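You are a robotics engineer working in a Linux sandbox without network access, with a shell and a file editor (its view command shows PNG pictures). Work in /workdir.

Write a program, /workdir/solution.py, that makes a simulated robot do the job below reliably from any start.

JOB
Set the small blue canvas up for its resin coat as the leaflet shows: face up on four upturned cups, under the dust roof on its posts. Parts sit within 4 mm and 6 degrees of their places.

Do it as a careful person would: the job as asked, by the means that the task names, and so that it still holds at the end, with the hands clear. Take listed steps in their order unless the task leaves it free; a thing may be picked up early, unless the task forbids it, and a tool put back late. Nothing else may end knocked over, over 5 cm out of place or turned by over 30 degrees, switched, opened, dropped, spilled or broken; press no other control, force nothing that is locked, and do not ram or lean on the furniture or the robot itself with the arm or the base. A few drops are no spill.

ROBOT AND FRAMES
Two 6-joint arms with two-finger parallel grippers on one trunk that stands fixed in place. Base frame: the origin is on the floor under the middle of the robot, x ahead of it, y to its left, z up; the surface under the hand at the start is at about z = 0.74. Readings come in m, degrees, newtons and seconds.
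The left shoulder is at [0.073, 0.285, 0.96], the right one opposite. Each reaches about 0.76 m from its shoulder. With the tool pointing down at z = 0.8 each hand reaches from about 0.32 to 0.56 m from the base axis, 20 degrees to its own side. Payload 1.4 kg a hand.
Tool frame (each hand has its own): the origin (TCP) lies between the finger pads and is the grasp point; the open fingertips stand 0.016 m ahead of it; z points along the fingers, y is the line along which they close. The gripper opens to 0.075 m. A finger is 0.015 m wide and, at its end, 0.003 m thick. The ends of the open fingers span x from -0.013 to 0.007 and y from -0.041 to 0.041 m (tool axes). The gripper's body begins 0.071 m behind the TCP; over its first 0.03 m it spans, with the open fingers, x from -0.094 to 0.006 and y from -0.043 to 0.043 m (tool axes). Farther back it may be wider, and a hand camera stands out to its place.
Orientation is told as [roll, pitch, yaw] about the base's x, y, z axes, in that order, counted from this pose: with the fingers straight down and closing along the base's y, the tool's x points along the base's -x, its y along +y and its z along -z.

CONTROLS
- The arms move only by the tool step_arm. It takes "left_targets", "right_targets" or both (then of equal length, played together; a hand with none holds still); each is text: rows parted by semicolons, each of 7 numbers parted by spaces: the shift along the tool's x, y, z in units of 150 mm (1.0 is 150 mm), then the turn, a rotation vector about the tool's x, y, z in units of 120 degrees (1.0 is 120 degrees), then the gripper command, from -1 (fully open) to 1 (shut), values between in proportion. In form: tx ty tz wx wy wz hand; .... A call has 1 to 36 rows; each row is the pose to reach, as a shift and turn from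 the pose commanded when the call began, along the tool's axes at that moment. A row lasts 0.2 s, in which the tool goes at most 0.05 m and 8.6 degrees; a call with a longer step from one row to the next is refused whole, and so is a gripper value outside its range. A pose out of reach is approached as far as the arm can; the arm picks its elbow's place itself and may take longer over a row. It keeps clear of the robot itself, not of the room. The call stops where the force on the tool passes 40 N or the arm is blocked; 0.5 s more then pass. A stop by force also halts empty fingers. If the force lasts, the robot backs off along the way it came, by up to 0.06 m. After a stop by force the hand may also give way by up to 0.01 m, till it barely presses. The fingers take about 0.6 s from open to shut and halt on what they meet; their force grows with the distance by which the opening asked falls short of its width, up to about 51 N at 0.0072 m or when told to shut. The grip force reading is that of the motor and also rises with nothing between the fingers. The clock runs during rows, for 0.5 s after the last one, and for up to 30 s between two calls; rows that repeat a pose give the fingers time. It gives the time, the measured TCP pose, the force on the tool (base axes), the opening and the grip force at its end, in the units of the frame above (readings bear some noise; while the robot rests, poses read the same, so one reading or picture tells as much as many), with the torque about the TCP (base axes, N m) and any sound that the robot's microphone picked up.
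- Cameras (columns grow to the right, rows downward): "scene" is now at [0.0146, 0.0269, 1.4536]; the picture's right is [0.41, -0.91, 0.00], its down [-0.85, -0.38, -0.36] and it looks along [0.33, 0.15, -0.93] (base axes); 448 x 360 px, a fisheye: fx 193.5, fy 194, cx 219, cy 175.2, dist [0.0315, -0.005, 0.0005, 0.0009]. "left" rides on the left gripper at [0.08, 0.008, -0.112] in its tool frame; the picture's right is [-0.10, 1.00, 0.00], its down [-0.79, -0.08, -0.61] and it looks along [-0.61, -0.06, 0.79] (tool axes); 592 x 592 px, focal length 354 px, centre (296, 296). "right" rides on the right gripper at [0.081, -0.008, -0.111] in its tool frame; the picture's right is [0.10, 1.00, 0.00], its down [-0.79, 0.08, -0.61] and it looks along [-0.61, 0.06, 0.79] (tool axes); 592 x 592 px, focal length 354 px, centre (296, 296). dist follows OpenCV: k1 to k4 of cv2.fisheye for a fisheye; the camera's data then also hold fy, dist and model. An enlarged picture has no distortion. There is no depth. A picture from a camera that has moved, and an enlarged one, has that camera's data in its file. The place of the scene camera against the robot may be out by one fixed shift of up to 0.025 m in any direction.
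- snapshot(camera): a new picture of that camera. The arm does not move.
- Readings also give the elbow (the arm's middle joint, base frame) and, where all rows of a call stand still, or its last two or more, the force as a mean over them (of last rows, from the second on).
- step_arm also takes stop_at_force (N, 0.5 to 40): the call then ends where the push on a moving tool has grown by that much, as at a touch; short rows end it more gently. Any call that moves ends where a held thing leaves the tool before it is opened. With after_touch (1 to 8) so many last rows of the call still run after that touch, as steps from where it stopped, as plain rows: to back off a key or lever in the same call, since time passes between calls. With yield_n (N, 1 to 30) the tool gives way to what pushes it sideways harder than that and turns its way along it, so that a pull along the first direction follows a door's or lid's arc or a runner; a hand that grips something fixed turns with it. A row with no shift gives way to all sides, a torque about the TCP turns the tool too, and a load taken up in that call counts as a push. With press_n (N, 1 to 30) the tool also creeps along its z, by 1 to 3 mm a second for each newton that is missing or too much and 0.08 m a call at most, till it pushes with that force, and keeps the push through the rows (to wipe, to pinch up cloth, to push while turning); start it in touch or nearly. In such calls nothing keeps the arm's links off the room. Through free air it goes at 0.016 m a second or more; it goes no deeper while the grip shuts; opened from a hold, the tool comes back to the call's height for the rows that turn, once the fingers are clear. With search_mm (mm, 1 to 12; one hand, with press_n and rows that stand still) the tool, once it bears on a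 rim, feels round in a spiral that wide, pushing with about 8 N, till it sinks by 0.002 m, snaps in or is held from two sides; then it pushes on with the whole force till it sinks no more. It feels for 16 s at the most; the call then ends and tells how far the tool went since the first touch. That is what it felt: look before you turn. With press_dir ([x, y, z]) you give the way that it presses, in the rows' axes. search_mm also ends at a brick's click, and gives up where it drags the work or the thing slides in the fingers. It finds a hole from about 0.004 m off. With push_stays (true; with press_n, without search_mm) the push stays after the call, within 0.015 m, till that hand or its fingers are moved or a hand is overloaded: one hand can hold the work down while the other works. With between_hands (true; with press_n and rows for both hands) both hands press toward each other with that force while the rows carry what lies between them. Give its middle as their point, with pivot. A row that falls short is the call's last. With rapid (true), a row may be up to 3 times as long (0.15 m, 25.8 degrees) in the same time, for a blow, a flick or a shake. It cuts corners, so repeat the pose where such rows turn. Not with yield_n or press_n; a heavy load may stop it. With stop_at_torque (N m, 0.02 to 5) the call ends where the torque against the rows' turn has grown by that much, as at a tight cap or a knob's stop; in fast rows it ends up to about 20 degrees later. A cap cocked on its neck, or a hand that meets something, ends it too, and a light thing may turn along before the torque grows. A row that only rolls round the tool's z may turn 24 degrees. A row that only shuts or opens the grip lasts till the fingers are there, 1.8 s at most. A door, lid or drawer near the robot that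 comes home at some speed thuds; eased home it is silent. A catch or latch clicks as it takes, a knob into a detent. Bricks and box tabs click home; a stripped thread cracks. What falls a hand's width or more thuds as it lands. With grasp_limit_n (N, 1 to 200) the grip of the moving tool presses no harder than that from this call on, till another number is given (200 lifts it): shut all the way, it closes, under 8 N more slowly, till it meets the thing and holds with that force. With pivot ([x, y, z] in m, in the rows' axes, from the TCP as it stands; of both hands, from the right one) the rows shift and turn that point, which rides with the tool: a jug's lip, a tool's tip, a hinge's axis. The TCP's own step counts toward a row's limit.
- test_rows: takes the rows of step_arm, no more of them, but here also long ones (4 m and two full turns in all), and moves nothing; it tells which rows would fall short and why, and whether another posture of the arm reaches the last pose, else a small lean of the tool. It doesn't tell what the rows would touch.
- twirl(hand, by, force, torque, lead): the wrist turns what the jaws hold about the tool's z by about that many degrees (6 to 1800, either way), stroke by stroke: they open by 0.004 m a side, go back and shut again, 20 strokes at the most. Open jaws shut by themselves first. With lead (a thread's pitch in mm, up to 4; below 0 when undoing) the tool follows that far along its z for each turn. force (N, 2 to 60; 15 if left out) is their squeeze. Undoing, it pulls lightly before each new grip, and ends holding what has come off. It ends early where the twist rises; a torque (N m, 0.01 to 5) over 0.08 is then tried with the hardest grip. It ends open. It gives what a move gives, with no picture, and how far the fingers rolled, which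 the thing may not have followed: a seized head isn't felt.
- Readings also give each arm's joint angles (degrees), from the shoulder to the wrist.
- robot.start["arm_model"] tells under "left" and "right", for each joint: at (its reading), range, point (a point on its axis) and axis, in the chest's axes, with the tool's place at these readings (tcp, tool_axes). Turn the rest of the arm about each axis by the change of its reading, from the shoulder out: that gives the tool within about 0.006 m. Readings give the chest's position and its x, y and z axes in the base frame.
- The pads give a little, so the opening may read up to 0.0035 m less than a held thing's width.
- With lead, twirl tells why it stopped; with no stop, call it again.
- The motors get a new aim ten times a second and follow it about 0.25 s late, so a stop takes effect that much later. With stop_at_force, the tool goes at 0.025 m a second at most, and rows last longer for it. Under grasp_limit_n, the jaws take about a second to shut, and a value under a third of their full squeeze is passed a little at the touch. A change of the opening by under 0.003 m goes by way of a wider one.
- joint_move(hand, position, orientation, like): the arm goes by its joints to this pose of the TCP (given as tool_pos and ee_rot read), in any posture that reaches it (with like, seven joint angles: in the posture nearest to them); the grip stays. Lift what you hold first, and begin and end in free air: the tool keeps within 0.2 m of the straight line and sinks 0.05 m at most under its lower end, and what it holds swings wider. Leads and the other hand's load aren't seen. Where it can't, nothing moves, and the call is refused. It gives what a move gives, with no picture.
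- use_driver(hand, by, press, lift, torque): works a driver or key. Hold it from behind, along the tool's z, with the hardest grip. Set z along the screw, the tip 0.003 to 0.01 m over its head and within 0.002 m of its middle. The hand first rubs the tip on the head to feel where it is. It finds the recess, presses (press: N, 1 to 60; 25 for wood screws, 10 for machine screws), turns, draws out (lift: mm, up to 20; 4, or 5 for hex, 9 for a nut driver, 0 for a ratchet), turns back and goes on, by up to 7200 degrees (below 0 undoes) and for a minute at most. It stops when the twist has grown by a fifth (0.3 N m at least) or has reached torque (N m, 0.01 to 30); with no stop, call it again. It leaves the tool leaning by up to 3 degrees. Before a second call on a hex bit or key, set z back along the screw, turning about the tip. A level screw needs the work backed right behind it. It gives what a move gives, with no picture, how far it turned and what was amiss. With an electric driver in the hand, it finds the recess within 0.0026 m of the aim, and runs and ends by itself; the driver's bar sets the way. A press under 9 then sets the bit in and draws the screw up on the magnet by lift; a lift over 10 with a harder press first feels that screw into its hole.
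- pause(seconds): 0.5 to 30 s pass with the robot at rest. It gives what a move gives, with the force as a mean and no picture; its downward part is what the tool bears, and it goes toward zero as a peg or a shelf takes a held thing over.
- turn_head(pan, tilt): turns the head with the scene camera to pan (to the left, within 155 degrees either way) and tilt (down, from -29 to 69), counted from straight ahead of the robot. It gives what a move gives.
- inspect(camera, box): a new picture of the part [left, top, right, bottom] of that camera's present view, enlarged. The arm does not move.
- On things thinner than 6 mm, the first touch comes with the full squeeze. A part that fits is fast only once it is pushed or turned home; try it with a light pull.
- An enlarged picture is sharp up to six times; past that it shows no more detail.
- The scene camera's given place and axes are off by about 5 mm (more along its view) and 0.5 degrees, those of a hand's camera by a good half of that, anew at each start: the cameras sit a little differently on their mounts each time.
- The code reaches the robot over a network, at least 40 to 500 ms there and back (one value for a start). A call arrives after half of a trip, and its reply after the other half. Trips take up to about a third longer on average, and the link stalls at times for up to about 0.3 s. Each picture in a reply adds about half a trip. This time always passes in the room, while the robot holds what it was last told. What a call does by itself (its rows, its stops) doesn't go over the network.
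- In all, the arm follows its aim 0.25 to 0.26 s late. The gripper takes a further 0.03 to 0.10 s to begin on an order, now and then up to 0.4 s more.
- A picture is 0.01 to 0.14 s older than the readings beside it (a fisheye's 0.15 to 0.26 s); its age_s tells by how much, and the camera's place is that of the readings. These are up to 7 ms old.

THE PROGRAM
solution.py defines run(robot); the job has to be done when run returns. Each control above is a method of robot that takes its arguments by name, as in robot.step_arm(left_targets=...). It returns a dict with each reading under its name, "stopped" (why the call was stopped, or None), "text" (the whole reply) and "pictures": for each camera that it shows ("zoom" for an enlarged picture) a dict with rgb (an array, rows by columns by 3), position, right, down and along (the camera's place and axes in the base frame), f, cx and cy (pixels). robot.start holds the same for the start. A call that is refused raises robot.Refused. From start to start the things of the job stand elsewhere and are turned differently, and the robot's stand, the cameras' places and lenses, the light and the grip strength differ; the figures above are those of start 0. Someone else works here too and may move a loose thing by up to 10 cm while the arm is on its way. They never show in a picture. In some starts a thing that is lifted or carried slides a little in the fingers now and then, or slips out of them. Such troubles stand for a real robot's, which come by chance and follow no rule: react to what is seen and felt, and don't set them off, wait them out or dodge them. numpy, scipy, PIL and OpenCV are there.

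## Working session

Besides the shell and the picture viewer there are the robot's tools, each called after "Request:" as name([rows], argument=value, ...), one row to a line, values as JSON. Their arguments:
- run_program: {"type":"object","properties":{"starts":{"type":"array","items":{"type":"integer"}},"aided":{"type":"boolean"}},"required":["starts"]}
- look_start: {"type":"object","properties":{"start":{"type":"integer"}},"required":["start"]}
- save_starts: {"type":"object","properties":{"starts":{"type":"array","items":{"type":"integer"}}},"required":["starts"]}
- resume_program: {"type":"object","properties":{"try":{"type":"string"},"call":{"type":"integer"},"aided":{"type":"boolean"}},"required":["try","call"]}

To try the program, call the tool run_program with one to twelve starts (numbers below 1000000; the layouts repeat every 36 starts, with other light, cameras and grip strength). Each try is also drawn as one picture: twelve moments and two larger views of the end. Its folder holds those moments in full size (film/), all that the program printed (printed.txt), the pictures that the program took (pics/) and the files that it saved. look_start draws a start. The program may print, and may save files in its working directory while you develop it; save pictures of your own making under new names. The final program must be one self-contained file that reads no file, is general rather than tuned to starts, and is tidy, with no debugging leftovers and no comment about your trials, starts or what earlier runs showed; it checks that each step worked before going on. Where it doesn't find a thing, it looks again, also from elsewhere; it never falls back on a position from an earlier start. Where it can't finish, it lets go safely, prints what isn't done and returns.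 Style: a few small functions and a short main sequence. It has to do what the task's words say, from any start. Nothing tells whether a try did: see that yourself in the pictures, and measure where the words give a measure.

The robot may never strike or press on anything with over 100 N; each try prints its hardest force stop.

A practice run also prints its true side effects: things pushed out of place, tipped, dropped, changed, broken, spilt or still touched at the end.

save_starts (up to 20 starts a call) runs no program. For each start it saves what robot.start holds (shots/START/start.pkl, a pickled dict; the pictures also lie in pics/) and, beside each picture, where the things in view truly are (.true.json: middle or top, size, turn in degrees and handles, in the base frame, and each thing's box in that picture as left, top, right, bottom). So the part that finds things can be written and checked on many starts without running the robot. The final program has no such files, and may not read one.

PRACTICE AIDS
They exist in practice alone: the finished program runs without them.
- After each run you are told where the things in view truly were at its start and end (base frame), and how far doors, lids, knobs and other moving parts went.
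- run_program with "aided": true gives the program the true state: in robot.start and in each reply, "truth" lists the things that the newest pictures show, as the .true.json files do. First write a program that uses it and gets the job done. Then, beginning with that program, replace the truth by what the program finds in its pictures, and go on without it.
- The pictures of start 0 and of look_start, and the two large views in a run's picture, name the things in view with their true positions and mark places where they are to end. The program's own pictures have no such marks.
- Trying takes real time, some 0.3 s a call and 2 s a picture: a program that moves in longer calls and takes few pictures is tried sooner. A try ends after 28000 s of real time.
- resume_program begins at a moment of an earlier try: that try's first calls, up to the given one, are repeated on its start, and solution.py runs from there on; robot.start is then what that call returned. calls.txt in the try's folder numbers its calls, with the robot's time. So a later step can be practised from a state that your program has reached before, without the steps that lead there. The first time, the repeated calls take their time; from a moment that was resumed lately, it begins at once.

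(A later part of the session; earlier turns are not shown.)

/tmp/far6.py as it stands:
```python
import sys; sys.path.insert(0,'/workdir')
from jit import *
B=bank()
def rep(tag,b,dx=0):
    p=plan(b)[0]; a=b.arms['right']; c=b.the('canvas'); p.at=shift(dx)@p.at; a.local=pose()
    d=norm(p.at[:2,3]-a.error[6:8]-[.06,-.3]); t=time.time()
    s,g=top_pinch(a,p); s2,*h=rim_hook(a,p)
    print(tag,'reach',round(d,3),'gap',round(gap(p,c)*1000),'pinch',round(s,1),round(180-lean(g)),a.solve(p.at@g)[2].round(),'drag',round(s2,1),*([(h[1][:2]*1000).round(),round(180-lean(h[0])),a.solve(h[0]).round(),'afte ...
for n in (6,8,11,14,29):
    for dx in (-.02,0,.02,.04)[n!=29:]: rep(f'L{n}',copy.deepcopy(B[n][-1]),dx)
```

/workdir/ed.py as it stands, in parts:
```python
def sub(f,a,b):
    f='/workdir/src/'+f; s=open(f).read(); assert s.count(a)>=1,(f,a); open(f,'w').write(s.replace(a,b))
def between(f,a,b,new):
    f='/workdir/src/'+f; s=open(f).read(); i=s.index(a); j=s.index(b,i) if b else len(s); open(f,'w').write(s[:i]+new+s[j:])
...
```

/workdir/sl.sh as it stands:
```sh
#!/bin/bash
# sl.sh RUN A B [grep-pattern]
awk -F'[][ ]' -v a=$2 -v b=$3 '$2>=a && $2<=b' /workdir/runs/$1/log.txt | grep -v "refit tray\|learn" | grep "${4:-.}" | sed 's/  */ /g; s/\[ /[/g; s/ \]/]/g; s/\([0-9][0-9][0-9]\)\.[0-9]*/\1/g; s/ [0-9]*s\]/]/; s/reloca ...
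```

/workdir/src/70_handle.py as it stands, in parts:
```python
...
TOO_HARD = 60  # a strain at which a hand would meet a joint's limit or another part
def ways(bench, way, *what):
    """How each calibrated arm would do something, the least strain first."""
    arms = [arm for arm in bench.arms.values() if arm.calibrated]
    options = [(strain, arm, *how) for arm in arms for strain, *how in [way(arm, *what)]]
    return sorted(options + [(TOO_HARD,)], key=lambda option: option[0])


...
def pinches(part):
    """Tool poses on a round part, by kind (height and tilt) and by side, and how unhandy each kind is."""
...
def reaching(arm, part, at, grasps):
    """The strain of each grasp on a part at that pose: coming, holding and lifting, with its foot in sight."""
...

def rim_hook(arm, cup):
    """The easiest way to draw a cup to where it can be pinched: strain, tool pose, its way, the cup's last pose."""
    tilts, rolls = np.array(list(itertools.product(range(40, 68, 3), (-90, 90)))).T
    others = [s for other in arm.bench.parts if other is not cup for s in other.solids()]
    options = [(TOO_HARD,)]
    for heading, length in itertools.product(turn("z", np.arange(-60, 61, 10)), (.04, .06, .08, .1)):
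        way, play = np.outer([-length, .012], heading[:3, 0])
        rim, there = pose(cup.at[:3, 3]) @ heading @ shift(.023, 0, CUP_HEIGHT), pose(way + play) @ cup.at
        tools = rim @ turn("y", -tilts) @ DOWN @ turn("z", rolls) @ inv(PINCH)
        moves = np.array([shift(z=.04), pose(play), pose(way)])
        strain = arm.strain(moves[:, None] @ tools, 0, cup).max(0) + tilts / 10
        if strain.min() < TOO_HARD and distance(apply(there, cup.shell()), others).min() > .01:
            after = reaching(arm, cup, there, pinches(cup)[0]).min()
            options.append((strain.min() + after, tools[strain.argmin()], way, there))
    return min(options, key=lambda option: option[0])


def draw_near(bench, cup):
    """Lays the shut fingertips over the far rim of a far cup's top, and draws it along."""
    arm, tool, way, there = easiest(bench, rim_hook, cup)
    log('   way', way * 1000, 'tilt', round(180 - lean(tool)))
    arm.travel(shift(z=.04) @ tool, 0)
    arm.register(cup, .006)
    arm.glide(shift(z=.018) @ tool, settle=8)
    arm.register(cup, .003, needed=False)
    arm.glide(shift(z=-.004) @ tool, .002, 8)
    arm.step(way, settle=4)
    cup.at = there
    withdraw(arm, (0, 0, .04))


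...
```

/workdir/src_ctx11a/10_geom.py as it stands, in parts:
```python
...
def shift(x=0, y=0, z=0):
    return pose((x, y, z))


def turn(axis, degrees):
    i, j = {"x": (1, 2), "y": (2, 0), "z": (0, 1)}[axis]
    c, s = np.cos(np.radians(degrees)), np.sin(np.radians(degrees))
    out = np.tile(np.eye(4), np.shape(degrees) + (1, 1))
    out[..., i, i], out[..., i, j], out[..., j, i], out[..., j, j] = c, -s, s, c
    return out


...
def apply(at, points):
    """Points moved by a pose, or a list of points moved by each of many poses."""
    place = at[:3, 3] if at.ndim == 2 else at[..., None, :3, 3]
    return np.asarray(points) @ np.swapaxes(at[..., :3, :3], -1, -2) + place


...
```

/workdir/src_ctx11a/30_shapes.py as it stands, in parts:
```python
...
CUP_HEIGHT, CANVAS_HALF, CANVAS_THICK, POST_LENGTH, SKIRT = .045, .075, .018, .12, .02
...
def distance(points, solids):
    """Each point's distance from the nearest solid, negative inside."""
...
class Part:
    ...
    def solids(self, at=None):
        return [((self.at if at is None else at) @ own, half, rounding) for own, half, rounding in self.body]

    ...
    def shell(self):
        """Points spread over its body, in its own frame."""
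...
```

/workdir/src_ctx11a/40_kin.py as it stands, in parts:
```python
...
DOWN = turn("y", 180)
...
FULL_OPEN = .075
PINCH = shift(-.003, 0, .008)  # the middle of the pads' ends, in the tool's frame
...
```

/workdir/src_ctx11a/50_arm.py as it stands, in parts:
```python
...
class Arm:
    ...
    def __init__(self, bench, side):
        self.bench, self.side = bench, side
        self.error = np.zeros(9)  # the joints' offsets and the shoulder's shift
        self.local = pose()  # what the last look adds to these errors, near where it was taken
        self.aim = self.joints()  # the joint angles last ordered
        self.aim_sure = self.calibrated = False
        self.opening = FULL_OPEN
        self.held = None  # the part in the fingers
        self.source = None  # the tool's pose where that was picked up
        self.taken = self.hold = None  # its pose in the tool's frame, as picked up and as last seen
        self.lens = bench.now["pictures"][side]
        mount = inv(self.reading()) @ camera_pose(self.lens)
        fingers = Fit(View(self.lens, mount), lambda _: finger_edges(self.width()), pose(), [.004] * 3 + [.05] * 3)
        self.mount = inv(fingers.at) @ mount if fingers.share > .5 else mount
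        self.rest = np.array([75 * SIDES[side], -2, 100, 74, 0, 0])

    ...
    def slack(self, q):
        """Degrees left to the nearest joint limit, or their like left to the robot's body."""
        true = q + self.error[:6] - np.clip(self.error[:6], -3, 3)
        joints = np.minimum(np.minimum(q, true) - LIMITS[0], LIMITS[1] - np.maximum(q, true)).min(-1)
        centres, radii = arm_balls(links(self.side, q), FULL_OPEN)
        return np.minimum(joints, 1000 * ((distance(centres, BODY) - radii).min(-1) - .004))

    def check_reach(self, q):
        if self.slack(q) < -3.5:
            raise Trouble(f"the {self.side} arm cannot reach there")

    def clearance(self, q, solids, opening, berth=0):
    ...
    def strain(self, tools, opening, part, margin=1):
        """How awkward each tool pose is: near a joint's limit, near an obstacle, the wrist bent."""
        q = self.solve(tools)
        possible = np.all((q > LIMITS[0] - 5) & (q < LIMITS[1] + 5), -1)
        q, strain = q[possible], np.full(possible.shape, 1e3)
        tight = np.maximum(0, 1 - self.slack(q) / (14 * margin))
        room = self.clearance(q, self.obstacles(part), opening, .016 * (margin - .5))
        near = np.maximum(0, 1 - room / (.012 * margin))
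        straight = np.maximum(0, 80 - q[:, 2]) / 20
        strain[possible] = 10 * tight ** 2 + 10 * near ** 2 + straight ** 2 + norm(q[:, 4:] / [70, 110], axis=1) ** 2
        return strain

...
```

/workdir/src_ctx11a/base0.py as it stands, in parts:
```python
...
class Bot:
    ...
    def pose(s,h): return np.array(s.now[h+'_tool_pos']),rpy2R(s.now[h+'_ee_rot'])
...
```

Request:
run_program(starts=[24,209,222,224,227,230], aided=true)

```text
start 24: the program ran to its end; ended at 751 s after 432 calls; force stops 0; side effects: none; picture: runs/068_start24/film.png
truly, at the start (base frame, m): drip tray middle [0.462, -0.078, 0.753], turned -90.0 degrees; riser cup middle [0.274, -0.313, 0.762], turned -101.0 degrees; riser cup middle [0.306, -0.483, 0.762], turned -3.0 degrees; riser cup middle [0.435, -0.32, 0.762], turned 44.0 degrees; riser cup middle [0.245, -0.193, 0.762], turned 28.0 degrees; small blue canvas middle [0.593, -0.305, 0.784], turned -96.0 degrees; roof post middle [0.415, -0.444, 0.804], turned -90.0 degrees; roof post middle [0.459, -0.444, 0.804], turned -90.0 degrees; roof post middle [0.503, -0.444, 0.804], turned -90.0 degrees; roof post middle [0.547, -0.444, 0.804], turned -90.0 degrees; dust roof middle [0.407, 0.229, 0.766], turned -169.0 degrees; yellow t-shirt middle [0.443, -0.681, 0.766], its own corners (two of the hem, then the upper outer ends) [[0.461, -0.689, 0.741], [0.427, -0.63, 0.741], [0.405, -0.594, 0.745], [0.509, -0.754, 0.741]], the middle of its top edge [0.443, -0.566, 0.741], 24% lying open; post holder middle [0.481, -0.444, 0.753], turned -90.0 degrees; coating leaflet middle [0.681, 0.053, 0.873], turned -91.0 degrees
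truly, at the end (base frame, m): drip tray middle [0.462, -0.078, 0.753], turned -91.0 degrees; riser cup middle [0.412, -0.127, 0.766], turned -72.0 degrees; riser cup middle [0.413, -0.028, 0.766], turned -20.0 degrees; small blue canvas middle [0.462, -0.078, 0.798], turned -90.0 degrees; roof post middle [0.548, 0.026, 0.804], turned -54.0 degrees; roof post middle [0.546, -0.184, 0.804], turned -62.0 degrees; roof post middle [0.378, 0.027, 0.804], turned -30.0 degrees; roof post middle [0.376, -0.182, 0.804], turned -55.0 degrees; dust roof middle [0.463, -0.079, 0.87], turned 90.0 degrees; brown carton back bottom flap middle [0.322, 0.765, 0.751], turned to 0.0 degrees (shut 90.0, open 0.0); red tape gun middle [0.445, 0.489, 0.769], turned 10.0 degrees; yellow t-shirt middle [0.443, -0.681, 0.766], its own corners (two of the hem, then the upper outer ends) [[0.461, -0.689, 0.741], [0.427, -0.63, 0.741], [0.405, -0.594, 0.745], [0.509, -0.754, 0.741]], the middle of its top edge [0.443, -0.566, 0.741], 24% lying open; brown carton back wall middle [0.411, 0.765, 0.751], turned to 178.0 degrees (shut 90.0, open 0.0); post holder middle [0.474, -0.442, 0.753], turned -90.0 degrees
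truly, parts that move: brown carton back bottom flap turns from 90 (shut) to 0 (open) degrees: 0 at the start, 0 to 0 on the way, 0 at the end; brown carton back wall turns from 90 (shut) to 0 (open) degrees: 178 at the start, 178 to 178 on the way, 178 at the end; brown carton right bottom flap turns from 90 (shut) to 0 (open) degrees: -0 at the start, -0 to -0 on the way, -0 at the end; brown carton right wall turns from 90 (shut) to 0 (open) degrees: 2 at the start, 2 to 2 on the way, 2 at the end
Trouble: a post does not enter its socket
Trouble: a post does not enter its socket
The canvas lies on its cups under the roof.

start 209: the program ran to its end; ended at 661 s after 283 calls; force stops 0; side effects: none; picture: runs/068_start209/film.png
truly, at the start (base frame, m): drip tray middle [0.413, -0.055, 0.753], turned 99.0 degrees; riser cup middle [0.279, -0.259, 0.762], turned 0.0 degrees; riser cup middle [0.355, -0.328, 0.762], turned 155.0 degrees; riser cup middle [0.33, -0.428, 0.762], turned -71.0 degrees; small blue canvas middle [0.495, -0.302, 0.784], turned -94.0 degrees; roof post middle [0.403, -0.425, 0.804], turned -91.0 degrees; roof post middle [0.447, -0.426, 0.804], turned -91.0 degrees; roof post middle [0.491, -0.427, 0.804], turned -91.0 degrees; roof post middle [0.535, -0.427, 0.804], turned -91.0 degrees; dust roof middle [0.45, 0.227, 0.766], turned -90.0 degrees; yellow t-shirt middle [0.443, -0.681, 0.766], its own corners (two of the hem, then the upper outer ends) [[0.461, -0.689, 0.741], [0.427, -0.63, 0.741], [0.405, -0.594, 0.745], [0.509, -0.754, 0.741]], the middle of its top edge [0.443, -0.566, 0.741], 24% lying open; post holder middle [0.469, -0.426, 0.753], turned -91.0 degrees; canvas block middle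 [0.495, -0.302, 0.757], turned -94.0 degrees; coating leaflet middle [0.685, 0.057, 0.873], turned -86.0 degrees
truly, at the end (base frame, m): drip tray middle [0.413, -0.055, 0.753], turned 99.0 degrees; riser cup middle [0.279, -0.259, 0.762], turned 0.0 degrees; riser cup middle [0.355, -0.328, 0.762], turned 155.0 degrees; riser cup middle [0.647, -0.3, 0.762], turned -179.0 degrees; small blue canvas middle [0.495, -0.302, 0.784], turned -94.0 degrees; roof post middle [0.328, -0.435, 0.804], turned -130.0 degrees; roof post middle [0.369, -0.454, 0.804], turned -130.0 degrees; roof post middle [0.408, -0.472, 0.804], turned -130.0 degrees; roof post middle [0.45, -0.492, 0.804], turned -129.0 degrees; dust roof middle [0.45, 0.227, 0.766], turned -90.0 degrees; brown carton back bottom flap middle [0.322, 0.765, 0.751], turned to 0.0 degrees (shut 90.0, open 0.0); post holder middle [0.39, -0.458, 0.753], turned -115.0 degrees; red tape gun middle [0.445, 0.489, 0.769], turned 10.0 degrees; yellow t-shirt middle [0.443, -0.681, 0.766], its own corners (two of the hem, then the upper outer ends) [[0.461, -0.689, 0.741], [0.427, -0.63, 0.741], [0.405, -0.594, 0.745], [0.509, -0.754, 0.741]], the middle of its top edge [0.443, -0.566, 0.741], 24% lying open; brown carton back wall middle [0.411, 0.765, 0.751], turned to 178.0 degrees (shut 90.0, open 0.0)
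truly, parts that move: brown carton back bottom flap turns from 90 (shut) to 0 (open) degrees: 0 at the start, 0 to 0 on the way, 0 at the end; brown carton back wall turns from 90 (shut) to 0 (open) degrees: 178 at the start, 178 to 178 on the way, 178 at the end; brown carton right bottom flap turns from 90 (shut) to 0 (open) degrees: -0 at the start, -0 to -0 on the way, -0 at the end; brown carton right wall turns from 90 (shut) to 0 (open) degrees: 2 at the start, 2 to 2 on the way, 2 at the end
Trouble: the right arm cannot reach there
Trouble: the right arm cannot reach there
Trouble: the right arm cannot reach there
Trouble: the right arm cannot reach there
Trouble: the right arm cannot reach there
Trouble: the right arm cannot reach there
Trouble: the right arm cannot reach there
Trouble: the right arm cannot reach there
Not in place: cup, cup, cup, cup, canvas, post, post, post, post, roof

start 222: the program ran to its end; ended at 853 s after 422 calls; force stops 0; side effects: none; picture: runs/068_start222/film.png
truly, at the start (base frame, m): drip tray middle [0.507, -0.016, 0.753], turned 90.0 degrees; riser cup middle [0.343, -0.385, 0.762], turned 150.0 degrees; riser cup middle [0.356, -0.273, 0.762], turned -87.0 degrees; riser cup middle [0.688, -0.302, 0.762], turned 52.0 degrees; riser cup middle [0.335, -0.151, 0.762], turned -80.0 degrees; small blue canvas middle [0.556, -0.245, 0.784], turned -90.0 degrees; roof post middle [0.47, -0.367, 0.804], turned -95.0 degrees; roof post middle [0.514, -0.372, 0.804], turned -95.0 degrees; roof post middle [0.558, -0.376, 0.804], turned -95.0 degrees; roof post middle [0.601, -0.38, 0.804], turned -95.0 degrees; dust roof middle [0.478, 0.296, 0.766], turned -82.0 degrees; yellow t-shirt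 middle [0.493, -0.631, 0.766], its own corners (two of the hem, then the upper outer ends) [[0.511, -0.639, 0.741], [0.477, -0.581, 0.741], [0.455, -0.544, 0.745], [0.559, -0.704, 0.741]], the middle of its top edge [0.492, -0.516, 0.741], 24% lying open; post holder middle [0.536, -0.374, 0.753], turned -95.0 degrees
truly, at the end (base frame, m): drip tray middle [0.508, -0.018, 0.753], turned 89.0 degrees; riser cup middle [0.458, -0.068, 0.766], turned -163.0 degrees; riser cup middle [0.459, 0.031, 0.766], turned -58.0 degrees; small blue canvas middle [0.507, -0.02, 0.798], turned -89.0 degrees; roof post middle [0.593, 0.087, 0.804], turned -32.0 degrees; roof post middle [0.592, -0.124, 0.804], turned -66.0 degrees; roof post middle [0.424, 0.088, 0.804], turned -43.0 degrees; roof post middle [0.422, -0.122, 0.804], turned -61.0 degrees; dust roof middle [0.509, -0.018, 0.87], turned -90.0 degrees; yellow t-shirt middle [0.493, -0.631, 0.766], its own corners (two of the hem, then the upper outer ends) [[0.511, -0.639, 0.741], [0.477, -0.581, 0.741], [0.455, -0.544, 0.745], [0.559, -0.704, 0.741]], the middle of its top edge [0.492, -0.516, 0.741], 24% lying open; brown carton back bottom flap middle [0.372, 0.815, 0.751], turned to 0.0 degrees (shut 90.0, open 0.0)
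truly, parts that move: brown carton back bottom flap turns from 90 (shut) to 0 (open) degrees: 0 at the start, 0 to 0 on the way, 0 at the end; brown carton right bottom flap turns from 90 (shut) to 0 (open) degrees: -0 at the start, -0 to -0 on the way, -0 at the end
The canvas lies on its cups under the roof.

start 224: the program crashed; ended at 122 s after 69 calls; force stops 0; side effects: none; picture: runs/068_start224/film.png
truly, at the start (base frame, m): drip tray middle [0.473, -0.119, 0.753], turned 88.0 degrees; riser cup middle [0.715, -0.324, 0.762], turned 6.0 degrees; riser cup middle [0.359, -0.294, 0.762], turned 95.0 degrees; riser cup middle [0.331, -0.403, 0.762], turned -4.0 degrees; riser cup middle [0.405, -0.405, 0.762], turned 99.0 degrees; small blue canvas middle [0.544, -0.353, 0.784], turned -86.0 degrees; roof post middle [0.512, -0.482, 0.804], turned -94.0 degrees; roof post middle [0.556, -0.485, 0.804], turned -94.0 degrees; roof post middle [0.6, -0.488, 0.804], turned -94.0 degrees; roof post middle [0.643, -0.492, 0.804], turned -94.0 degrees; dust roof middle [0.449, 0.187, 0.766], turned -170.0 degrees; canvas block middle [0.544, -0.353, 0.757], turned -86.0 degrees; post holder middle [0.578, -0.487, 0.753], turned -94.0 degrees; yellow t-shirt middle [0.493, -0.731, 0.766], its own corners (two of the hem, then the upper outer ends) [[0.511, -0.739, 0.741], [0.477, -0.68, 0.741], [0.455, -0.644, 0.745], [0.559, -0.804, 0.741]], the middle of its top edge [0.493, -0.616, 0.741], 24% lying open
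truly, at the end (base frame, m): drip tray middle [0.465, -0.117, 0.753], turned 86.0 degrees; riser cup middle [0.792, -0.356, 0.762], turned 8.0 degrees; small blue canvas middle [0.544, -0.353, 0.784], turned -86.0 degrees; roof post middle [0.512, -0.482, 0.804], turned -94.0 degrees; roof post middle [0.556, -0.485, 0.804], turned -94.0 degrees; roof post middle [0.6, -0.488, 0.804], turned -94.0 degrees; roof post middle [0.643, -0.492, 0.804], turned -94.0 degrees; dust roof middle [0.449, 0.187, 0.766], turned -170.0 degrees; brown carton back bottom flap middle [0.372, 0.715, 0.751], turned to 0.0 degrees (shut 90.0, open 0.0)
truly, parts that move: brown carton back bottom flap turns from 90 (shut) to 0 (open) degrees: 0 at the start, 0 to 0 on the way, 0 at the end; brown carton right bottom flap turns from 90 (shut) to 0 (open) degrees: -0 at the start, -0 to -0 on the way, -0 at the end; brown carton right wall turns from 90 (shut) to 0 (open) degrees: 2 at the start, 2 to 2 on the way, 2 at the end
Trouble: the cup is not where it was
Traceback (most recent call last):
  File "solution.py", line 1660, in run
    work(bench, order)
    ~~~~^^^^^^^^^^^^^^
  File "solution.py", line 1619, in work
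    if not attempt(move, bench, part, part.name in COVERS.get(due[0].name, [])):
           ~~~~~~~^^^^^^^^^^^^^^^^^^^^^^^^^^^^^^^^^^^^^^^^^^^^^^^^^^^^^^^^^^^^^
  File "solution.py", line 1629, in attempt
    action(*arguments)
    ~~~~~~^^^^^^^^^^^^
  File "solution.py", line 1742, in move
    return _move0(bench, part, *a)
  File "solution.py", line 1585, in move
    draw_near(bench, part)
    ~~~~~~~~~^^^^^^^^^^^^^
  File "solution.py", line 1212, in draw_near
    arm, tool, way, there = easiest(bench, rim_hook, cup)
    ^^^^^^^^^^^^^^^^^^^^^
ValueError: not enough values to unpack (expected 4, got 1)

start 227: the program ran to its end; ended at 802 s after 419 calls; force stops 0; side effects: none; picture: runs/068_start227/film.png
truly, at the start (base frame, m): drip tray middle [0.468, -0.035, 0.753], turned 78.0 degrees; riser cup middle [0.337, -0.247, 0.762], turned 161.0 degrees; riser cup middle [0.428, -0.246, 0.762], turned -94.0 degrees; riser cup middle [0.388, -0.363, 0.762], turned 26.0 degrees; riser cup middle [0.681, -0.252, 0.762], turned -174.0 degrees; small blue canvas middle [0.556, -0.245, 0.784], turned -90.0 degrees; roof post middle [0.482, -0.375, 0.804], turned -85.0 degrees; roof post middle [0.525, -0.372, 0.804], turned -85.0 degrees; roof post middle [0.569, -0.368, 0.804], turned -85.0 degrees; roof post middle [0.613, -0.365, 0.804], turned -85.0 degrees; dust roof middle [0.445, 0.264, 0.766], turned -103.0 degrees; canvas block middle [0.556, -0.245, 0.757], turned -90.0 degrees; post holder middle [0.547, -0.37, 0.753], turned -85.0 degrees
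truly, at the end (base frame, m): drip tray middle [0.467, -0.036, 0.753], turned 78.0 degrees; riser cup middle [0.409, -0.075, 0.766], turned 180.0 degrees; riser cup middle [0.429, 0.024, 0.766], turned 75.0 degrees; small blue canvas middle [0.467, -0.036, 0.798], turned -102.0 degrees; roof post middle [0.573, 0.049, 0.804], turned -36.0 degrees; roof post middle [0.407, 0.085, 0.804], turned -25.0 degrees; roof post middle [0.529, -0.157, 0.804], turned -65.0 degrees; roof post middle [0.362, -0.12, 0.804], turned -54.0 degrees; dust roof middle [0.466, -0.035, 0.87], turned -102.0 degrees; brown carton back bottom flap middle [0.372, 0.815, 0.751], turned to 0.0 degrees (shut 90.0, open 0.0); yellow t-shirt middle [0.493, -0.631, 0.766], its own corners (two of the hem, then the upper outer ends) [[0.511, -0.639, 0.741], [0.477, -0.58, 0.741], [0.455, -0.544, 0.745], [0.559, -0.704, 0.741]], the middle of its top edge [0.493, -0.516, 0.741], 24% lying open
truly, parts that move: brown carton back bottom flap turns from 90 (shut) to 0 (open) degrees: 0 at the start, 0 to 0 on the way, 0 at the end; brown carton right bottom flap turns from 90 (shut) to 0 (open) degrees: -0 at the start, -0 to -0 on the way, -0 at the end
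The canvas lies on its cups under the roof.

start 230: the program ran to its end; ended at 841 s after 454 calls; force stops 0; side effects: none; picture: runs/068_start230/film.png
truly, at the start (base frame, m): drip tray middle [0.482, -0.048, 0.753], turned -89.0 degrees; riser cup middle [0.324, -0.199, 0.762], turned -177.0 degrees; riser cup middle [0.404, -0.256, 0.762], turned -112.0 degrees; riser cup middle [0.359, -0.368, 0.762], turned 47.0 degrees; small blue canvas middle [0.542, -0.28, 0.784], turned -85.0 degrees; roof post middle [0.512, -0.407, 0.804], turned -93.0 degrees; roof post middle [0.556, -0.409, 0.804], turned -93.0 degrees; roof post middle [0.6, -0.411, 0.804], turned -93.0 degrees; roof post middle [0.644, -0.414, 0.804], turned -93.0 degrees; dust roof middle [0.475, 0.231, 0.766], turned -94.0 degrees; yellow t-shirt middle [0.493, -0.681, 0.766], its own corners (two of the hem, then the upper outer ends) [[0.511, -0.689, 0.741], [0.477, -0.631, 0.741], [0.455, -0.594, 0.745], [0.559, -0.754, 0.741]], the middle of its top edge [0.492, -0.566, 0.741], 24% lying open; canvas block middle [0.542, -0.28, 0.757], turned -85.0 degrees; post holder middle [0.578, -0.41, 0.753], turned -93.0 degrees; coating leaflet middle [0.712, 0.031, 0.873], turned -92.0 degrees
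truly, at the end (base frame, m): drip tray middle [0.481, -0.049, 0.753], turned -89.0 degrees; riser cup middle [0.434, -0.099, 0.766], turned -170.0 degrees; riser cup middle [0.432, 0.001, 0.766], turned 91.0 degrees; small blue canvas middle [0.482, -0.05, 0.798], turned -89.0 degrees; roof post middle [0.565, 0.058, 0.804], turned -23.0 degrees; roof post middle [0.569, -0.152, 0.804], turned -58.0 degrees; roof post middle [0.395, 0.055, 0.804], turned -35.0 degrees; roof post middle [0.399, -0.155, 0.804], turned -58.0 degrees; dust roof middle [0.481, -0.048, 0.87], turned -89.0 degrees; brown carton back bottom flap middle [0.372, 0.765, 0.751], turned to 0.0 degrees (shut 90.0, open 0.0)
truly, parts that move: brown carton back bottom flap turns from 90 (shut) to 0 (open) degrees: 0 at the start, 0 to 0 on the way, 0 at the end; brown carton right bottom flap turns from 90 (shut) to 0 (open) degrees: -0 at the start, -0 to -0 on the way, -0 at the end
The canvas lies on its cups under the roof.
```

```bash
cd /workdir && W=170 ./sl.sh 068_start209 40 125 | grep -v "rr canvas\|rr post" | head -50; echo; W=170 ./sl.sh 068_start224 38 125 | grep -v "rr canvas\|rr post" | head -40
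```

```text
[40] park/travel r n17 [124 -561 1001] lag [0.5 4.3 -5.5] q [-75 -1 100 75 0 0] w 75.0 g 0.1 F [0.4, -0.3, -2.4]
[41] == cup [755 -354 740] yaw -0.0 lean 0.0 -> [474 -4.4 744] yaw 99.0 lean 0.0
[41] easiest right 22.8
[41] way [-94. 34.2 -0.] tilt 52
[42] draw_near/travel r n22 [775 -362 846] lag [3.3 -4.6 16.8] q [-6 74 41 19 -10 -102] w 0.2 g 42.4 F [5.8, -1.1, 1.3]
[43] fit22 draw_near/register cup sh 1.00 n 60 [758 -356 740] yaw 0.0 lean 0.1 d [3. -1.5 0.3] T [731, -349, 762] 180 0 E [7.1 -0.7 0.8]
[44] draw_near/glide r n21 [772 -357 807] lag [0.3 0.2 -0.9] q [-5 78 39 17 -11 -103] w 0.2 g 41.8 F [6.5, 0.5, -1.2]
[45] fit23 draw_near/register cup sh 1.00 n 60 [758 -357 741] yaw 0.1 lean 0.3 d [3.5 -2.6 1.4] T [731, -349, 762] 180 0 E [7.4 -1.7 1.9]
[46] draw_near/glide r n23 [774 -359 789] lag [2.6 -1.7 3.7] q [-6 83 35 15 -11 -103] w 0.2 g 42.7 F [-3.4, 0.7, 0.8]
[49] step/glide r n75 [678 -324 787] lag [0.3 -1.3 1.2] q [-3 57 88 -11 -13 -104] w 0.2 g 42.7 F [1.6, -0.5, -0.9]
[50] withdraw/glide r n12 [675 -321 815] lag [-2.4 1.7 -10.8] q [-3 53 88 -6 -13 -104] w 0.2 g 42.1 F [-1.9, 0.0, -0.9]
[51] park/travel r n23 [126 -566 1002] lag [2.3 -0.4 -5.1] q [-75 -1 101 73 0 -1] w 0.2 g 42.7 F [1.0, -0.2, -2.4]
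[63] fit34 attempt/update cup sh 0.02 n 1 [672 -324 740] yaw -0.0 lean 0.0 d [0. 0.3 0.] T [678, -299, 762] 180 0 E [-25.7 -18.8 0.5]
[64] fit35 rr cup sh 0.10 n 6 [655 -325 740] yaw -0.0 lean 0.0 d [-17.6 -0.7 0.] T [678, -299, 762] 180 0 E [-43.3 -19.8 0.5]
[65] fit36 rr cup sh 1.00 n 60 [702 -304 740] yaw -0.0 lean 0.0 d [29.6 20.6 0.] T [678, -299, 762] 180 0 E [3.9 1.5 0.5]
[65] == cup [702 -304 740] yaw -0.0 lean 0.0 -> [474 -4.4 744] yaw 99.0 lean 0.0
[67] second_sight/travel r n18 [593 -336 889] lag [-4.9 -3.2 2.8] q [-4 48 60 51 7 18] w 74.8 g 0.0 F [-6.2, 0.2, -0.9]
[68] fit37 second_sight/register tray sh 0.00 n 0 [433 -61.5 740] yaw 99.0 lean 0.0 d [0. 0. 0.] T [413, -55, 753] 99.0 0 E [0. 0. 0.]
[69] park/travel r n18 [126 -565 1006] lag [2.3 0.2 -1.4] q [-75 -1 100 74 0 0] w 74.8 g 0.0 F [2.4, -3.0, 2.2]
[69] EXAMINE cup sh 1.00 [704 -305 737] yaw -0.1 lean 0.4 T 0 E [5.8 0.4 -1.9]
[69] easiest right 15.2
[70] pinch/travel r n21 [689 -287 859] lag [4.2 -1. 18.3] q [8 68 36 44 -37 -45] w 69.8 g 0.1 F [1.8, -0.8, 1.7]
[71] fit38 pinch/register cup sh 1.00 n 60 [709 -303 746] yaw -0.0 lean 0.9 d [4.6 1.2 8.7] T [678, -299, 762] 180 0 E [10.3 1.8 6.8]
[73] pinch/glide r n38 [692 -293 798] lag [-0.5 0.7 -4.1] q [8 77 30 42 -37 -44] w 69.8 g 0.0 F [6.6, 1.4, -0.7]
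[74] fit39 pinch/register cup sh 1.00 n 60 [709 -305 734] yaw 0.2 lean 0.2 d [5. -0.6 -2.9] T [678, -299, 762] 180 0 E [11. -0.3 -4.8]
[74] TROUBLE the right arm cannot reach there
[76] release/grip r n4 [685 -292 800] lag [-1.5 0.9 -5.2] q [8 77 31 42 -37 -44] w 75.0 g 0.0 F [1.6, -0.6, -0.6]
[78] withdraw/glide r n49 [679 -285 851] lag [0.8 -1.9 -1.6] q [9 72 30 48 -38 -45] w 75.0 g 0.1 F [-6.3, -0.6, 0.2]
[79] park/travel r n20 [124 -565 1000] lag [0.4 1.1 -6.8] q [-75 -1 101 74 0 0] w 75.0 g 0.0 F [-0.7, 3.5, -3.3]
[87] fit46 attempt/update holder sh 0.97 n 132 [488 -436 740] yaw 87.6 lean 0.0 d [-3. -3.8 0.] 
[88] fit47 rr holder sh 0.98 n 133 [488 -436 740] yaw 87.6 lean 0.0 d [-3.3 -3.5 0.] 
[89] fit48 rr holder sh 0.97 n 132 [488 -436 740] yaw 87.6 lean 0.0 d [-3.3 -3.6 0.] 
[91] fit51 attempt/update post sh 0.66 n 74 [515 -431 744] yaw 87.6 lean 0.4 d [4.7 4.6 0.] T [527, -429, 804] -108 7 E [-31.9 3.4 -0.]
[92] fit53 attempt/update post sh 0.95 n 106 [545 -431 744] yaw 87.5 lean 0.3 d [-9.3 7.5 0.] T [527, -429, 804] -108 7 E [-2.2 4.3 -0.]
[93] == cup [704 -305 737] yaw -0.1 lean 0.4 -> [474 -4.4 744] yaw 99.0 lean 0.0
[95] second_sight/travel r n19 [594 -337 886] lag [-5.6 -3.1 2.7] q [-4 48 61 51 7 18] w 75.0 g 0.0 F [0.9, -1.3, 0.4]
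[96] fit55 second_sight/register tray sh 0.00 n 0 [433 -61.5 740] yaw 99.0 lean 0.0 d [0. 0. 0.] T [413, -55, 753] 99.0 0 E [0. 0. 0.]
[97] park/travel r n18 [126 -570 1006] lag [2.6 -4.8 -1.1] q [-75 -1 99 73 0 0] w 75.0 g 0.1 F [0.9, 1.2, -0.7]
[97] EXAMINE cup sh 1.00 [704 -305 737] yaw -0.3 lean 0.6 T 0 E [6.2 0.5 -2.]
[97] easiest right 15.3
[98] pinch/travel r n20 [689 -288 855] lag [3. -1.9 14.9] q [8 69 36 43 -37 -45] w 70.2 g 0.1 F [7.5, 2.1, 1.4]
[99] fit56 pinch/register cup sh 1.00 n 60 [709 -304 747] yaw -0.2 lean 1.0 d [4.9 0.9 10.] T [678, -299, 762] 180 0 E [10.9 1.5 8.]
[101] pinch/glide r n38 [689 -295 798] lag [-3.4 -1.4 -4.3] q [8 75 34 40 -38 -44] w 70.2 g 0.1 F [-6.1, -1.8, -0.8]
[102] fit57 pinch/register cup sh 0.98 n 59 [707 -305 732] yaw -0.0 lean 0.4 d [2.5 0.1 -4.7] T [678, -299, 762] 180 0 E [9. 0.4 -6.7]
[102] TROUBLE the right arm cannot reach there
[104] release/grip r n4 [689 -294 807] lag [-0.6 -1.1 0.8] q [8 75 33 40 -37 -44] w 74.9 g 0.0 F [-1.7, -0.7, -0.1]
[106] withdraw/glide r n49 [661 -267 835] lag [-1.1 -1.4 -2.1] q [11 65 47 40 -39 -48] w 74.9 g 0.0 F [-6.9, -1.7, -0.1]
[107] park/travel r n20 [125 -573 1008] lag [1.3 -7.3 0.9] q [-75 -1 99 73 -1 0] w 74.9 g 0.1 F [2.4, -3.2, 1.3]
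[115] == cup [704 -305 737] yaw -0.3 lean 0.6 -> [474 -4.4 744] yaw 99.0 lean 0.0
[117] second_sight/travel r n19 [596 -338 887] lag [-4. -4.3 3.6] q [-4 48 59 51 8 18] w 74.9 g 0.0 F [-3.6, -0.6, 0.3]

[38] calibrate/travel r n25 [403 -118 885] lag [0.2 1. -3.4] q [12 17 115 31 19 -74] w 75.1 g 0.2 F [3.6, 1.0, -0.6]
[39] fit20 calibrate/register tray sh 0.89 n 372 [467 -102 740] yaw 88.2 lean 0.4 d [0.7 0.1 0.2] T [473, -119, 753] 88.0 0 E [0.7 -0. 0.2]
[40] park/travel r n17 [130 -525 1003] lag [1.8 2.6 -0.9] q [-75 -2 101 74 1 0] w 75.1 g 0.1 F [0.3, 2.1, -1.5]
[41] == cup [713 -305 740] yaw -0.0 lean 0.0 -> [518 -54.2 744] yaw 88.3 lean 0.0
[41] easiest right 18.1
[42] pinch/travel r n20 [690 -291 849] lag [-1.9 -1.9 5.9] q [6 63 48 27 -31 -24] w 70.0 g 0.0 F [0.1, -0.5, 0.2]
[43] fit22 pinch/register cup sh 0.07 n 4 [717 -295 737] yaw 0.2 lean 0.2 d [3.5 9.1 -2.3] T [792, -356, 762] 8.0 0 E [-69.2 43.7 -1.8]
[43] TROUBLE the cup is not where it was
[45] release/grip r n4 [690 -291 848] lag [-2.1 -1.8 5.3] q [6 63 48 26 -31 -24] w 74.8 g 0.0 F [-5.3, -1.2, 0.7]
[46] withdraw/glide r n25 [660 -272 867] lag [-1.5 -5. -8.1] q [8 55 60 26 -34 -27] w 74.8 g 0.0 F [5.8, -0.1, -1.4]
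[47] park/travel r n20 [129 -529 1001] lag [1.3 -1.5 -2.8] q [-75 -1 100 74 0 0] w 74.8 g 0.1 F [-0.1, -2.9, -1.2]
[51] fit23 attempt/update tray sh 0.91 n 490 [459 -100 740] yaw 86.7 lean 0.0 d [-8. 1.9 0.] T [465, -117, 753] 86.0 0 E [-8. 1.9 0.]
[59] fit34 attempt/update cup sh 0.00 n 0 [713 -305 740] yaw -0.0 lean 0.0 d [0. 0. 0.] T [792, -356, 762] 8.0 0 E [-72.7 34.7 0.5]
[60] fit35 rr cup sh 0.00 n 0 [713 -305 740] yaw -0.0 lean 0.0 d [0. 0. 0.] T [792, -356, 762] 8.0 0 E [-72.7 34.7 0.5]
[61] fit36 rr cup sh 0.00 n 0 [713 -305 740] yaw -0.0 lean 0.0 d [0. 0. 0.] T [792, -356, 762] 8.0 0 E [-72.7 34.7 0.5]
[62] fit37 rr cup sh 1.00 n 60 [791 -335 740] yaw -0.0 lean 0.0 d [0.9 0.2 0.] T [792, -356, 762] 8.0 0 E [5.5 3.9 0.5]
[63] fit38 rr cup sh 0.32 n 10 [633 -124 740] yaw -0.0 lean 0.0 d [3.2 -4.6 0.] T [792, -356, 762] 8.0 0 E [-152 215 0.5]
[64] fit39 rr cup sh 0.70 n 42 [807 -336 764] yaw 173 lean 96.8 d [2. 2. -1.1] T [792, -356, 762] 8.0 0 E [-0.8 6.1 -0.2]
[65] fit40 rr cup sh 0.44 n 16 [650 -121 766] yaw 176 lean 100 d [1.1 0. 1.] T [792, -356, 762] 8.0 0 E [-158 219 0.5]
[66] fit41 rr cup sh 0.70 n 42 [785 -327 784] yaw -62.5 lean 163 d [2.5 5.7 -0.9] T [792, -356, 762] 8.0 0 E [-1.7 6.4 0.6]
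[67] fit42 rr cup sh 0.68 n 41 [785 -327 784] yaw 124 lean 163 d [1.7 5.4 -1.] T [792, -356, 762] 8.0 0 E [-1.5 6.3 0.4]
[68] fit43 rr cup sh 1.00 n 60 [787 -334 747] yaw -160 lean 9.5 d [0.5 -2.6 -2.6] T [792, -356, 762] 8.0 0 E [-2.1 6.9 7.6]
[69] fit44 rr cup sh 1.00 n 60 [787 -334 747] yaw 112 lean 9.2 d [2.4 2.6 -2.8] T [792, -356, 762] 8.0 0 E [-1.7 6.9 7.4]
[69] == cup [791 -335 740] yaw -0.0 lean 0.0 -> [512 -53.6 744] yaw 86.7 lean 0.0
[69] easiest left 60
```

```bash
cd /workdir && python3 - <<'P'
import sys; sys.path.insert(0,'/workdir')
from ed import *
sub(H,"sorted(options + [(TOO_HARD,)], key","sorted([(TOO_HARD,)] + options, key")
sub(A,"""        self.opening = FULL_OPEN
        self.held = None""","""        self.least_bend = 45  # an elbow straighter than this leaves little reach to spare
        self.opening = FULL_OPEN
        self.held = None""")
sub(A,"""        if self.slack(q) < -3.5:
""","""        if self.slack(q) < -3.5:
            self.least_bend += 5 * (q[2] < 30)
""")
sub(A,"""        straight = np.maximum(0, 80 - q[:, 2]) / 20
        strain[possible] = 10 * tight ** 2 + 10 * near ** 2 + straight ** 2 + norm(q[:, 4:] / [70, 110], axis=1) ** 2
""","""        posture = np.c_[np.maximum(0, [80, self.least_bend] - q[:, 2:3]) / [20, 4.5], q[:, 4:] / [70, 110]]
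        strain[possible] = 10 * tight ** 2 + 10 * near ** 2 + norm(posture, axis=1) ** 2
""")
sub(A,'''near a joint's limit, near an obstacle, the wrist bent."""''','''near a joint's limit or an obstacle, the elbow straight, the wrist bent."""''')
between(H,"def rim_hook(","def draw_near(",'''def rim_hook(arm, cup):
    """The easiest way to draw a cup to where it can be pinched: strain, tool pose, its way, the cup's last pose."""
    tilts, rolls, shorts = np.array(list(itertools.product(range(40, 77, 3), (-90, 90), (0, .012, .024)))).T
    hooks = ([shift(.023 - short, 0, CUP_HEIGHT) for short in shorts]
             @ turn("y", -tilts) @ DOWN @ turn("z", rolls) @ inv(PINCH))
    others = [s for other in arm.bench.parts if other is not cup for s in other.solids()]
    options = [(TOO_HARD,)]
    for heading, length in itertools.product(turn("z", np.arange(-60, 61, 10)), (.04, .06, .08, .1)):
        way, play = np.outer([-length, .012], heading[:3, 0])
        tools, there = pose(cup.at[:3, 3]) @ heading @ hooks, pose(way + play) @ cup.at
        moves = np.array([shift(z=.04), pose(play / 2), pose(way)])
        strain = arm.strain(moves[:, None] @ tools, 0, cup).max(0) + tilts / 10 + shorts / .001
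        if strain.min() < TOO_HARD and distance(apply(there, cup.shell()), others).min() > .01:
            after = min(reaching(arm, cup, there, pinches(cup)[0]).min(), 30 - 100 * length)
            options.append((strain.min() + after, tools[strain.argmin()], way, there))
    return min(options, key=lambda option: option[0])


''')
P
./build.sh src/dev.py; cat jit.py | head -40; sed -i 's/(-.02,0,.02,.04)\[n!=29:\]/((-.06,-.04,-.02,0,.02,.04,.06) if n==29 else (0,.02,.04,.08))/' /tmp/far6.py;  python3 /tmp/far6.py
```

```text
from st import *
import os
def first_state(run):
    with open(f'/workdir/runs/{run}/states.pkl','rb') as f:
        while True:
            n,st=pickle.load(f)
            if any(p['place'] is not None for p in st['parts']): return state(run,n-1)
def bank():
    B={}
    for run in sorted(glob.glob('/workdir/runs/0[45]*'),reverse=True):
        run=os.path.basename(run); n=int(run.split('start')[1])%36
        if run[:3] in('045','051','053','044','049') or not os.path.exists(f'/workdir/runs/{run}/states.pkl'): continue
        B.setdefault(n,[]).append(first_state(run))
    return B
def foot(p):
    at,half,r=p.solids()[-1 if p.name=='leaflet' else 0]
    e=ring(max(r,.001),0,ANY,half=half[:2]-max(r,.001))[:,:3]; return apply(at,e)*[1,1,0],[(shift(z=-at[2,3])@at,half+[0,0,1],r)]
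def gap(a,b): return min(distance(foot(a)[0],foot(b)[1]).min(),distance(foot(b)[0],foot(a)[1]).min())
if __name__=='__main__':
    B=bank()
    for n in sorted(B):
        b=B[n][0]; P=[p for p in b.parts if p.name not in('post','block')]
        g=sorted((round(gap(x,y)*1000),x.name[:4]+'-'+y.name[:4]) for x,y in itertools.combinations(P,2))[:3]
        f=lambda p:f"({p.at[0,3]*100:.0f},{p.at[1,3]*100:.0f}|{wrap(yaw(p.at)+90,p.period):.0f})"
        print(n,len(B[n]),*[nm[0]+f(b.the(nm)) for nm in('tray','canvas','holder','roof')],*[f'{a}:{c}' for c,a in g])Traceback (most recent call last):
  File "/tmp/far6.py", line 10, in <module>
    for dx in ((-.06,-.04,-.02,0,.02,.04,.06) if n==29 else (0,.02,.04,.08)): rep(f'L{n}',copy.deepcopy(B[n][-1]),dx)
                                                                              ~~~^^^^^^^^^^^^^^^^^^^^^^^^^^^^^^^^^^^^
  File "/tmp/far6.py", line 7, in rep
    s,g=top_pinch(a,p); s2,*h=rim_hook(a,p)
        ~~~~~~~~~^^^^^
  File "/workdir/src/70_handle.py", line 68, in top_pinch
    here, there = (reaching(arm, part, at, grasps) for at in ends or (part.at, arm.bench.goal(part)))
    ^^^^^^^^^^^
  File "/workdir/src/70_handle.py", line 68, in <genexpr>
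    here, there = (reaching(arm, part, at, grasps) for at in ends or (part.at, arm.bench.goal(part)))
                   ~~~~~~~~^^^^^^^^^^^^^^^^^^^^^^^
  File "/workdir/src/70_handle.py", line 62, in reaching
    return arm.strain(np.array(tools), opening, part).max(0) + 6 * hidden ** 2 + .7 * unseen ** 2
           ~~~~~~~~~~^^^^^^^^^^^^^^^^^^^^^^^^^^^^^^^^
  File "/workdir/src/50_arm.py", line 107, in strain
    posture = np.c_[np.maximum(0, [80, self.least_bend] - q[:, 2:3]) / [20, 4.5], q[:, 4:] / [70, 110]]
                                       ^^^^^^^^^^^^^^^
AttributeError: 'FakeArm' object has no attribute 'least_bend'
```

```bash
cd /workdir && cat st.py; cat src/dev.py
```

```text
from lay import *
def state(run,call):
    with open(f'/workdir/runs/{run}/states.pkl','rb') as f:
        while True:
            n,st=pickle.load(f)
            if n==call+1: break
    b=Bench.__new__(Bench); b.head=st['head']; b.parts=[]; b.arms={}
    for d in st['parts']: b.parts.append(Part(d['name'])); vars(b.parts[-1]).update(d)
    for s,d in st['arms'].items():
        a=b.arms[s]=FakeArm(b,s); vars(a).update(d); a.held=None if d['held'] is None else b.parts[d['held']]
    return b
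def closest(arm,q,opening,n=4):
    c,r=arm_balls(arm.frames(q),opening); out=[]
    for p in arm.bench.parts+[None]:
        d=distance(c,p.solids() if p else ROOM)-r; i=d.argmin(); out.append((round(d[i]*1000),p.name if p else 'room',(apply(inv(arm.frames(q)[-1]),c[i])*1000).round().tolist()))
    return sorted(out)[:n]
log=lambda *a:None


# ======== development logging (not part of the final program)
import pickle, sys, os, time, traceback
np.set_printoptions(precision=1, suppress=True, linewidth=200)
MM = np.array([1000, 1000, 1000, 1, 1, 1])
_log = open('log.txt', 'w'); _S = dict(n=0, call=0, truth=[], bench=None)
def log(*a):
    b = _S['bench']
    print(f"[{_S['call']} {b.now['time_s'] if b else 0:.0f}s]", *a, file=_log, flush=True)
def brief(at): return f"{(at[:3,3]*1000).round(1)} yaw {yaw(at):.1f} lean {lean(at):.1f}"
def _err(part, at, t):
    b = _S['bench']; tr = [x for x in _S['truth'] if x['name'] == 'drip tray']
    if tr: _S['tray'] = tr[0]
    if not b.all('tray') or 'tray' not in _S or not t['size']: return ''
    return 1000 * (apply(at, [0, 0, t['size'][2] / 2]) - apply(b.the('tray').at, [0, 0, .013]) - t['centre'] + _S['tray']['centre'])
_fit0 = Fit.__init__
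def _fit(self, view, shape, guess, spread, before=None):
    _fit0(self, view, shape, guess, spread, before); views = [view]
    fr = sys._getframe(1); names = []; part = None
    while fr and len(names) < 4:
        names += [fr.f_code.co_name] * (fr.f_code.co_name not in ('fit', '<genexpr>', 'fit_held', 'fit_views', '<listcomp>')); part = part or fr.f_locals.get('part'); fr = fr.f_back
    if 'seek' in names or names[0] == 'examine' or (names[0] == 'find_held' and 'holds' in sys._getframe(4 + (sys._getframe(4).f_code.co_name == '<listcomp>')).f_locals): return
    if names[0] == 'update' and (self.hidden or (self.share > .5 and apart(self.at, guess) < .002)): return
    _S['n'] += 1; nm = getattr(part, 'name', '')
    t = [x for x in _S['truth'] if nm and x['name'].split()[-1] == nm]
    t = min(t, key=lambda x: norm(np.array(x['centre'][:2]) - self.at[:2, 3])) if t else None
    log(f"  fit{_S['n']} {names[1]}/{names[0]} {nm} sh {self.share:.2f} n {self.count} {brief(self.at)} d {((self.at-guess)[:3,3]*1000).round(1)}",
        f"T {[round(c*1000) for c in t['centre']]} {t['yaw']} {t['tilt']} E {_err(part, self.at, t)}" if t else '')
    ims = []
    for v in views:
        e = shape((inv(self.at) @ v.at)[:3, 3])
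        if not len(e): continue
        px = v.pixels(apply(self.at, e[:, :3])); ok = sample(v.free, px[None])[0] > 0
        img = np.ascontiguousarray(v.rgb, np.uint8).copy()
        cv2.drawContours(img, cv2.findContours(v.free, cv2.RETR_LIST, cv2.CHAIN_APPROX_SIMPLE)[0], -1, (255, 255, 0), 1)
        for p in px[ok]: cv2.circle(img, (int(p[0] * 16), int(p[1] * 16)), 12, (255, 0, 0), -1, cv2.LINE_AA, 4)
        ims.append(np.pad(img, ((0, max(0, 592 - img.shape[0])), (0, 0), (0, 0)))[:592])
    if ims: cv2.imwrite(f"fit{_S['n']:03d}.jpg", np.hstack(ims)[..., ::-1], [cv2.IMWRITE_JPEG_QUALITY, 90])
    b = _S['bench']
    with open('fits.pkl', 'ab') as f:
        pickle.dump(dict(n=_S['n'], name=nm, by=names, guess=guess, spread=spread, at=self.at, share=self.share, truth=_S['truth'],
                     parts=[(p.name, p.at, p is part) for p in b.parts] if b else [],
                     views=[(cv2.imencode('.png', np.dstack([np.uint8(v.rgb), v.free]))[1], v.at, v.f, v.centre) for v in views]), f)
Fit.__init__ = _fit
_call0 = Bench.call
def _call(self, control, **k):
    _S['bench'] = self; _S['call'] += 1
    r = _call0(self, control, **k)
    if r.get('truth') and r.get('pictures'): _S['truth'] = r['truth']
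    if hasattr(self, 'arms') and self.parts:
        with open('states.pkl', 'ab') as f:
            pickle.dump((_S['call'], dict(head=self.head, fisheye={**self.fisheye, 'rgb': None},
                parts=[{k: v for k, v in vars(p).items() if k not in ('edges', 'body', 'period', 'warmth', 'last_view')} for p in self.parts],
                arms={s: {**{k: v for k, v in vars(a).items() if k not in ('bench', 'lens')}, 'held': self.parts.index(a.held) if a.held else None} for s, a in self.arms.items()})), f)
    if r.get('stopped'): log('STOPPED', control, r['stopped'])
    snd = [l for l in r['text'].splitlines() if 'sound' in l.lower() or 'heard' in l.lower()]
    if snd: log('SOUND', snd)
    return r
Bench.call = _call
def _trouble(self, *a):
    Exception.__init__(self, *a); log('TROUBLE', *a)
Trouble.__init__ = _trouble
_learn0 = Arm.learn
def _learn(self, s):
    _learn0(self, s); log('  learn', self.side, 'err', self.error * ([1] * 6 + [1000] * 3))
Arm.learn = _learn
_play0 = Arm.play
def _play(self, path, *a, **k):
    try: _play0(self, path, *a, **k)
    finally:
        n = self.bench.now; t = self.tool(); c = self.frames(self.aim)[-1]
        log(f" {sys._getframe(2).f_code.co_name}/{sys._getframe(1).f_code.co_name} {self.side[0]} n{len(path)}", t[:3, 3] * 1000, 'lag', (t - c)[:3, 3] * 1000, 'q', self.joints().round(0).astype(int),
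            f"w {self.width()*1000:.1f} g {n[self.side+'_finger_force']} F", n[self.side + '_force'])
Arm.play = _play
_move0 = move
def move(bench, part, *a):
    log('==', part.name, brief(part.at), '->', brief(bench.goal(part)))
    return _move0(bench, part, *a)
_survey0 = Bench.survey
def _survey(self, *a):
    _survey0(self, *a); pickle.dump(_S['truth'], open('truth0.pkl', 'wb'))
Bench.survey = _survey
def restore(robot):
    import base64
    st = pickle.loads(base64.b64decode(STATE)); b = Bench.__new__(Bench); b.robot = robot; b.knocks = 0; b.now = robot.pause(seconds=.5); _S['call'] = CALL0 + 1
    b.head, b.fisheye, b.parts, b.arms = st['head'], {**st['fisheye'], 'rgb': np.zeros((360, 448, 3))}, [], {}
    LENS = {s: robot.snapshot(camera=s)['pictures'][s] for s in ('left', 'right', 'scene')}; robot.start['pictures'] = LENS; _S['call'] += 3
    for d in st['parts']:
        b.parts.append(Part(d['name'])); vars(b.parts[-1]).update(d)
    for s, d in st['arms'].items():
        a = b.arms[s] = Arm.__new__(Arm); vars(a).update(d); a.bench = b; a.lens = LENS[s]; a.held = None if d['held'] is None else b.parts[d['held']]
    _S['bench'] = b
    for p in b.parts: p.last_view = View(dict(rgb=np.random.randint(0, 255, (560, 1240, 3)), f=1, cx=0, cy=0), pose())
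    return b, [p for name in STEPS for p in sorted(b.all(name), key=lambda p: -apart(b.goal(p), links('right', np.zeros(6))[0]))]

_held0 = find_held
def find_held(arm, *a):
    f = _held0(arm, *a); d = to_vector(inv(arm.tool() @ arm.taken) @ f.at) * MM
    if norm(d[:3]) > 6 or norm(d[3:]) > 5: log(f"   SLID {arm.held.name} sh {f.share:.2f} n {f.count} stray {f.stray:.0f}", brief(f.at), d)
    return f
_ex0 = Bench.examine
def _examine(self, part):
    was = brief(part.at); _sv = self.settle_on
    def settle(p, fits, e):
        f = fits[0]; t = [x for x in _S['truth'] if x['name'].split()[-1] == p.name]
        t = min(t, key=lambda x: norm(np.array(x['centre'][:2]) - p.corners(f.at).mean(0)[:2])) if t else None
        log('  EXAMINE', p.name, f'sh {f.share:.2f}', brief(f.at), f"T {t['tilt']} E {_err(p, f.at, t)}" if t else '')
        return _sv(p, fits, e)
    self.settle_on = settle
    try: _ex0(self, part)
    finally: del self.settle_on
Bench.examine = _examine
```

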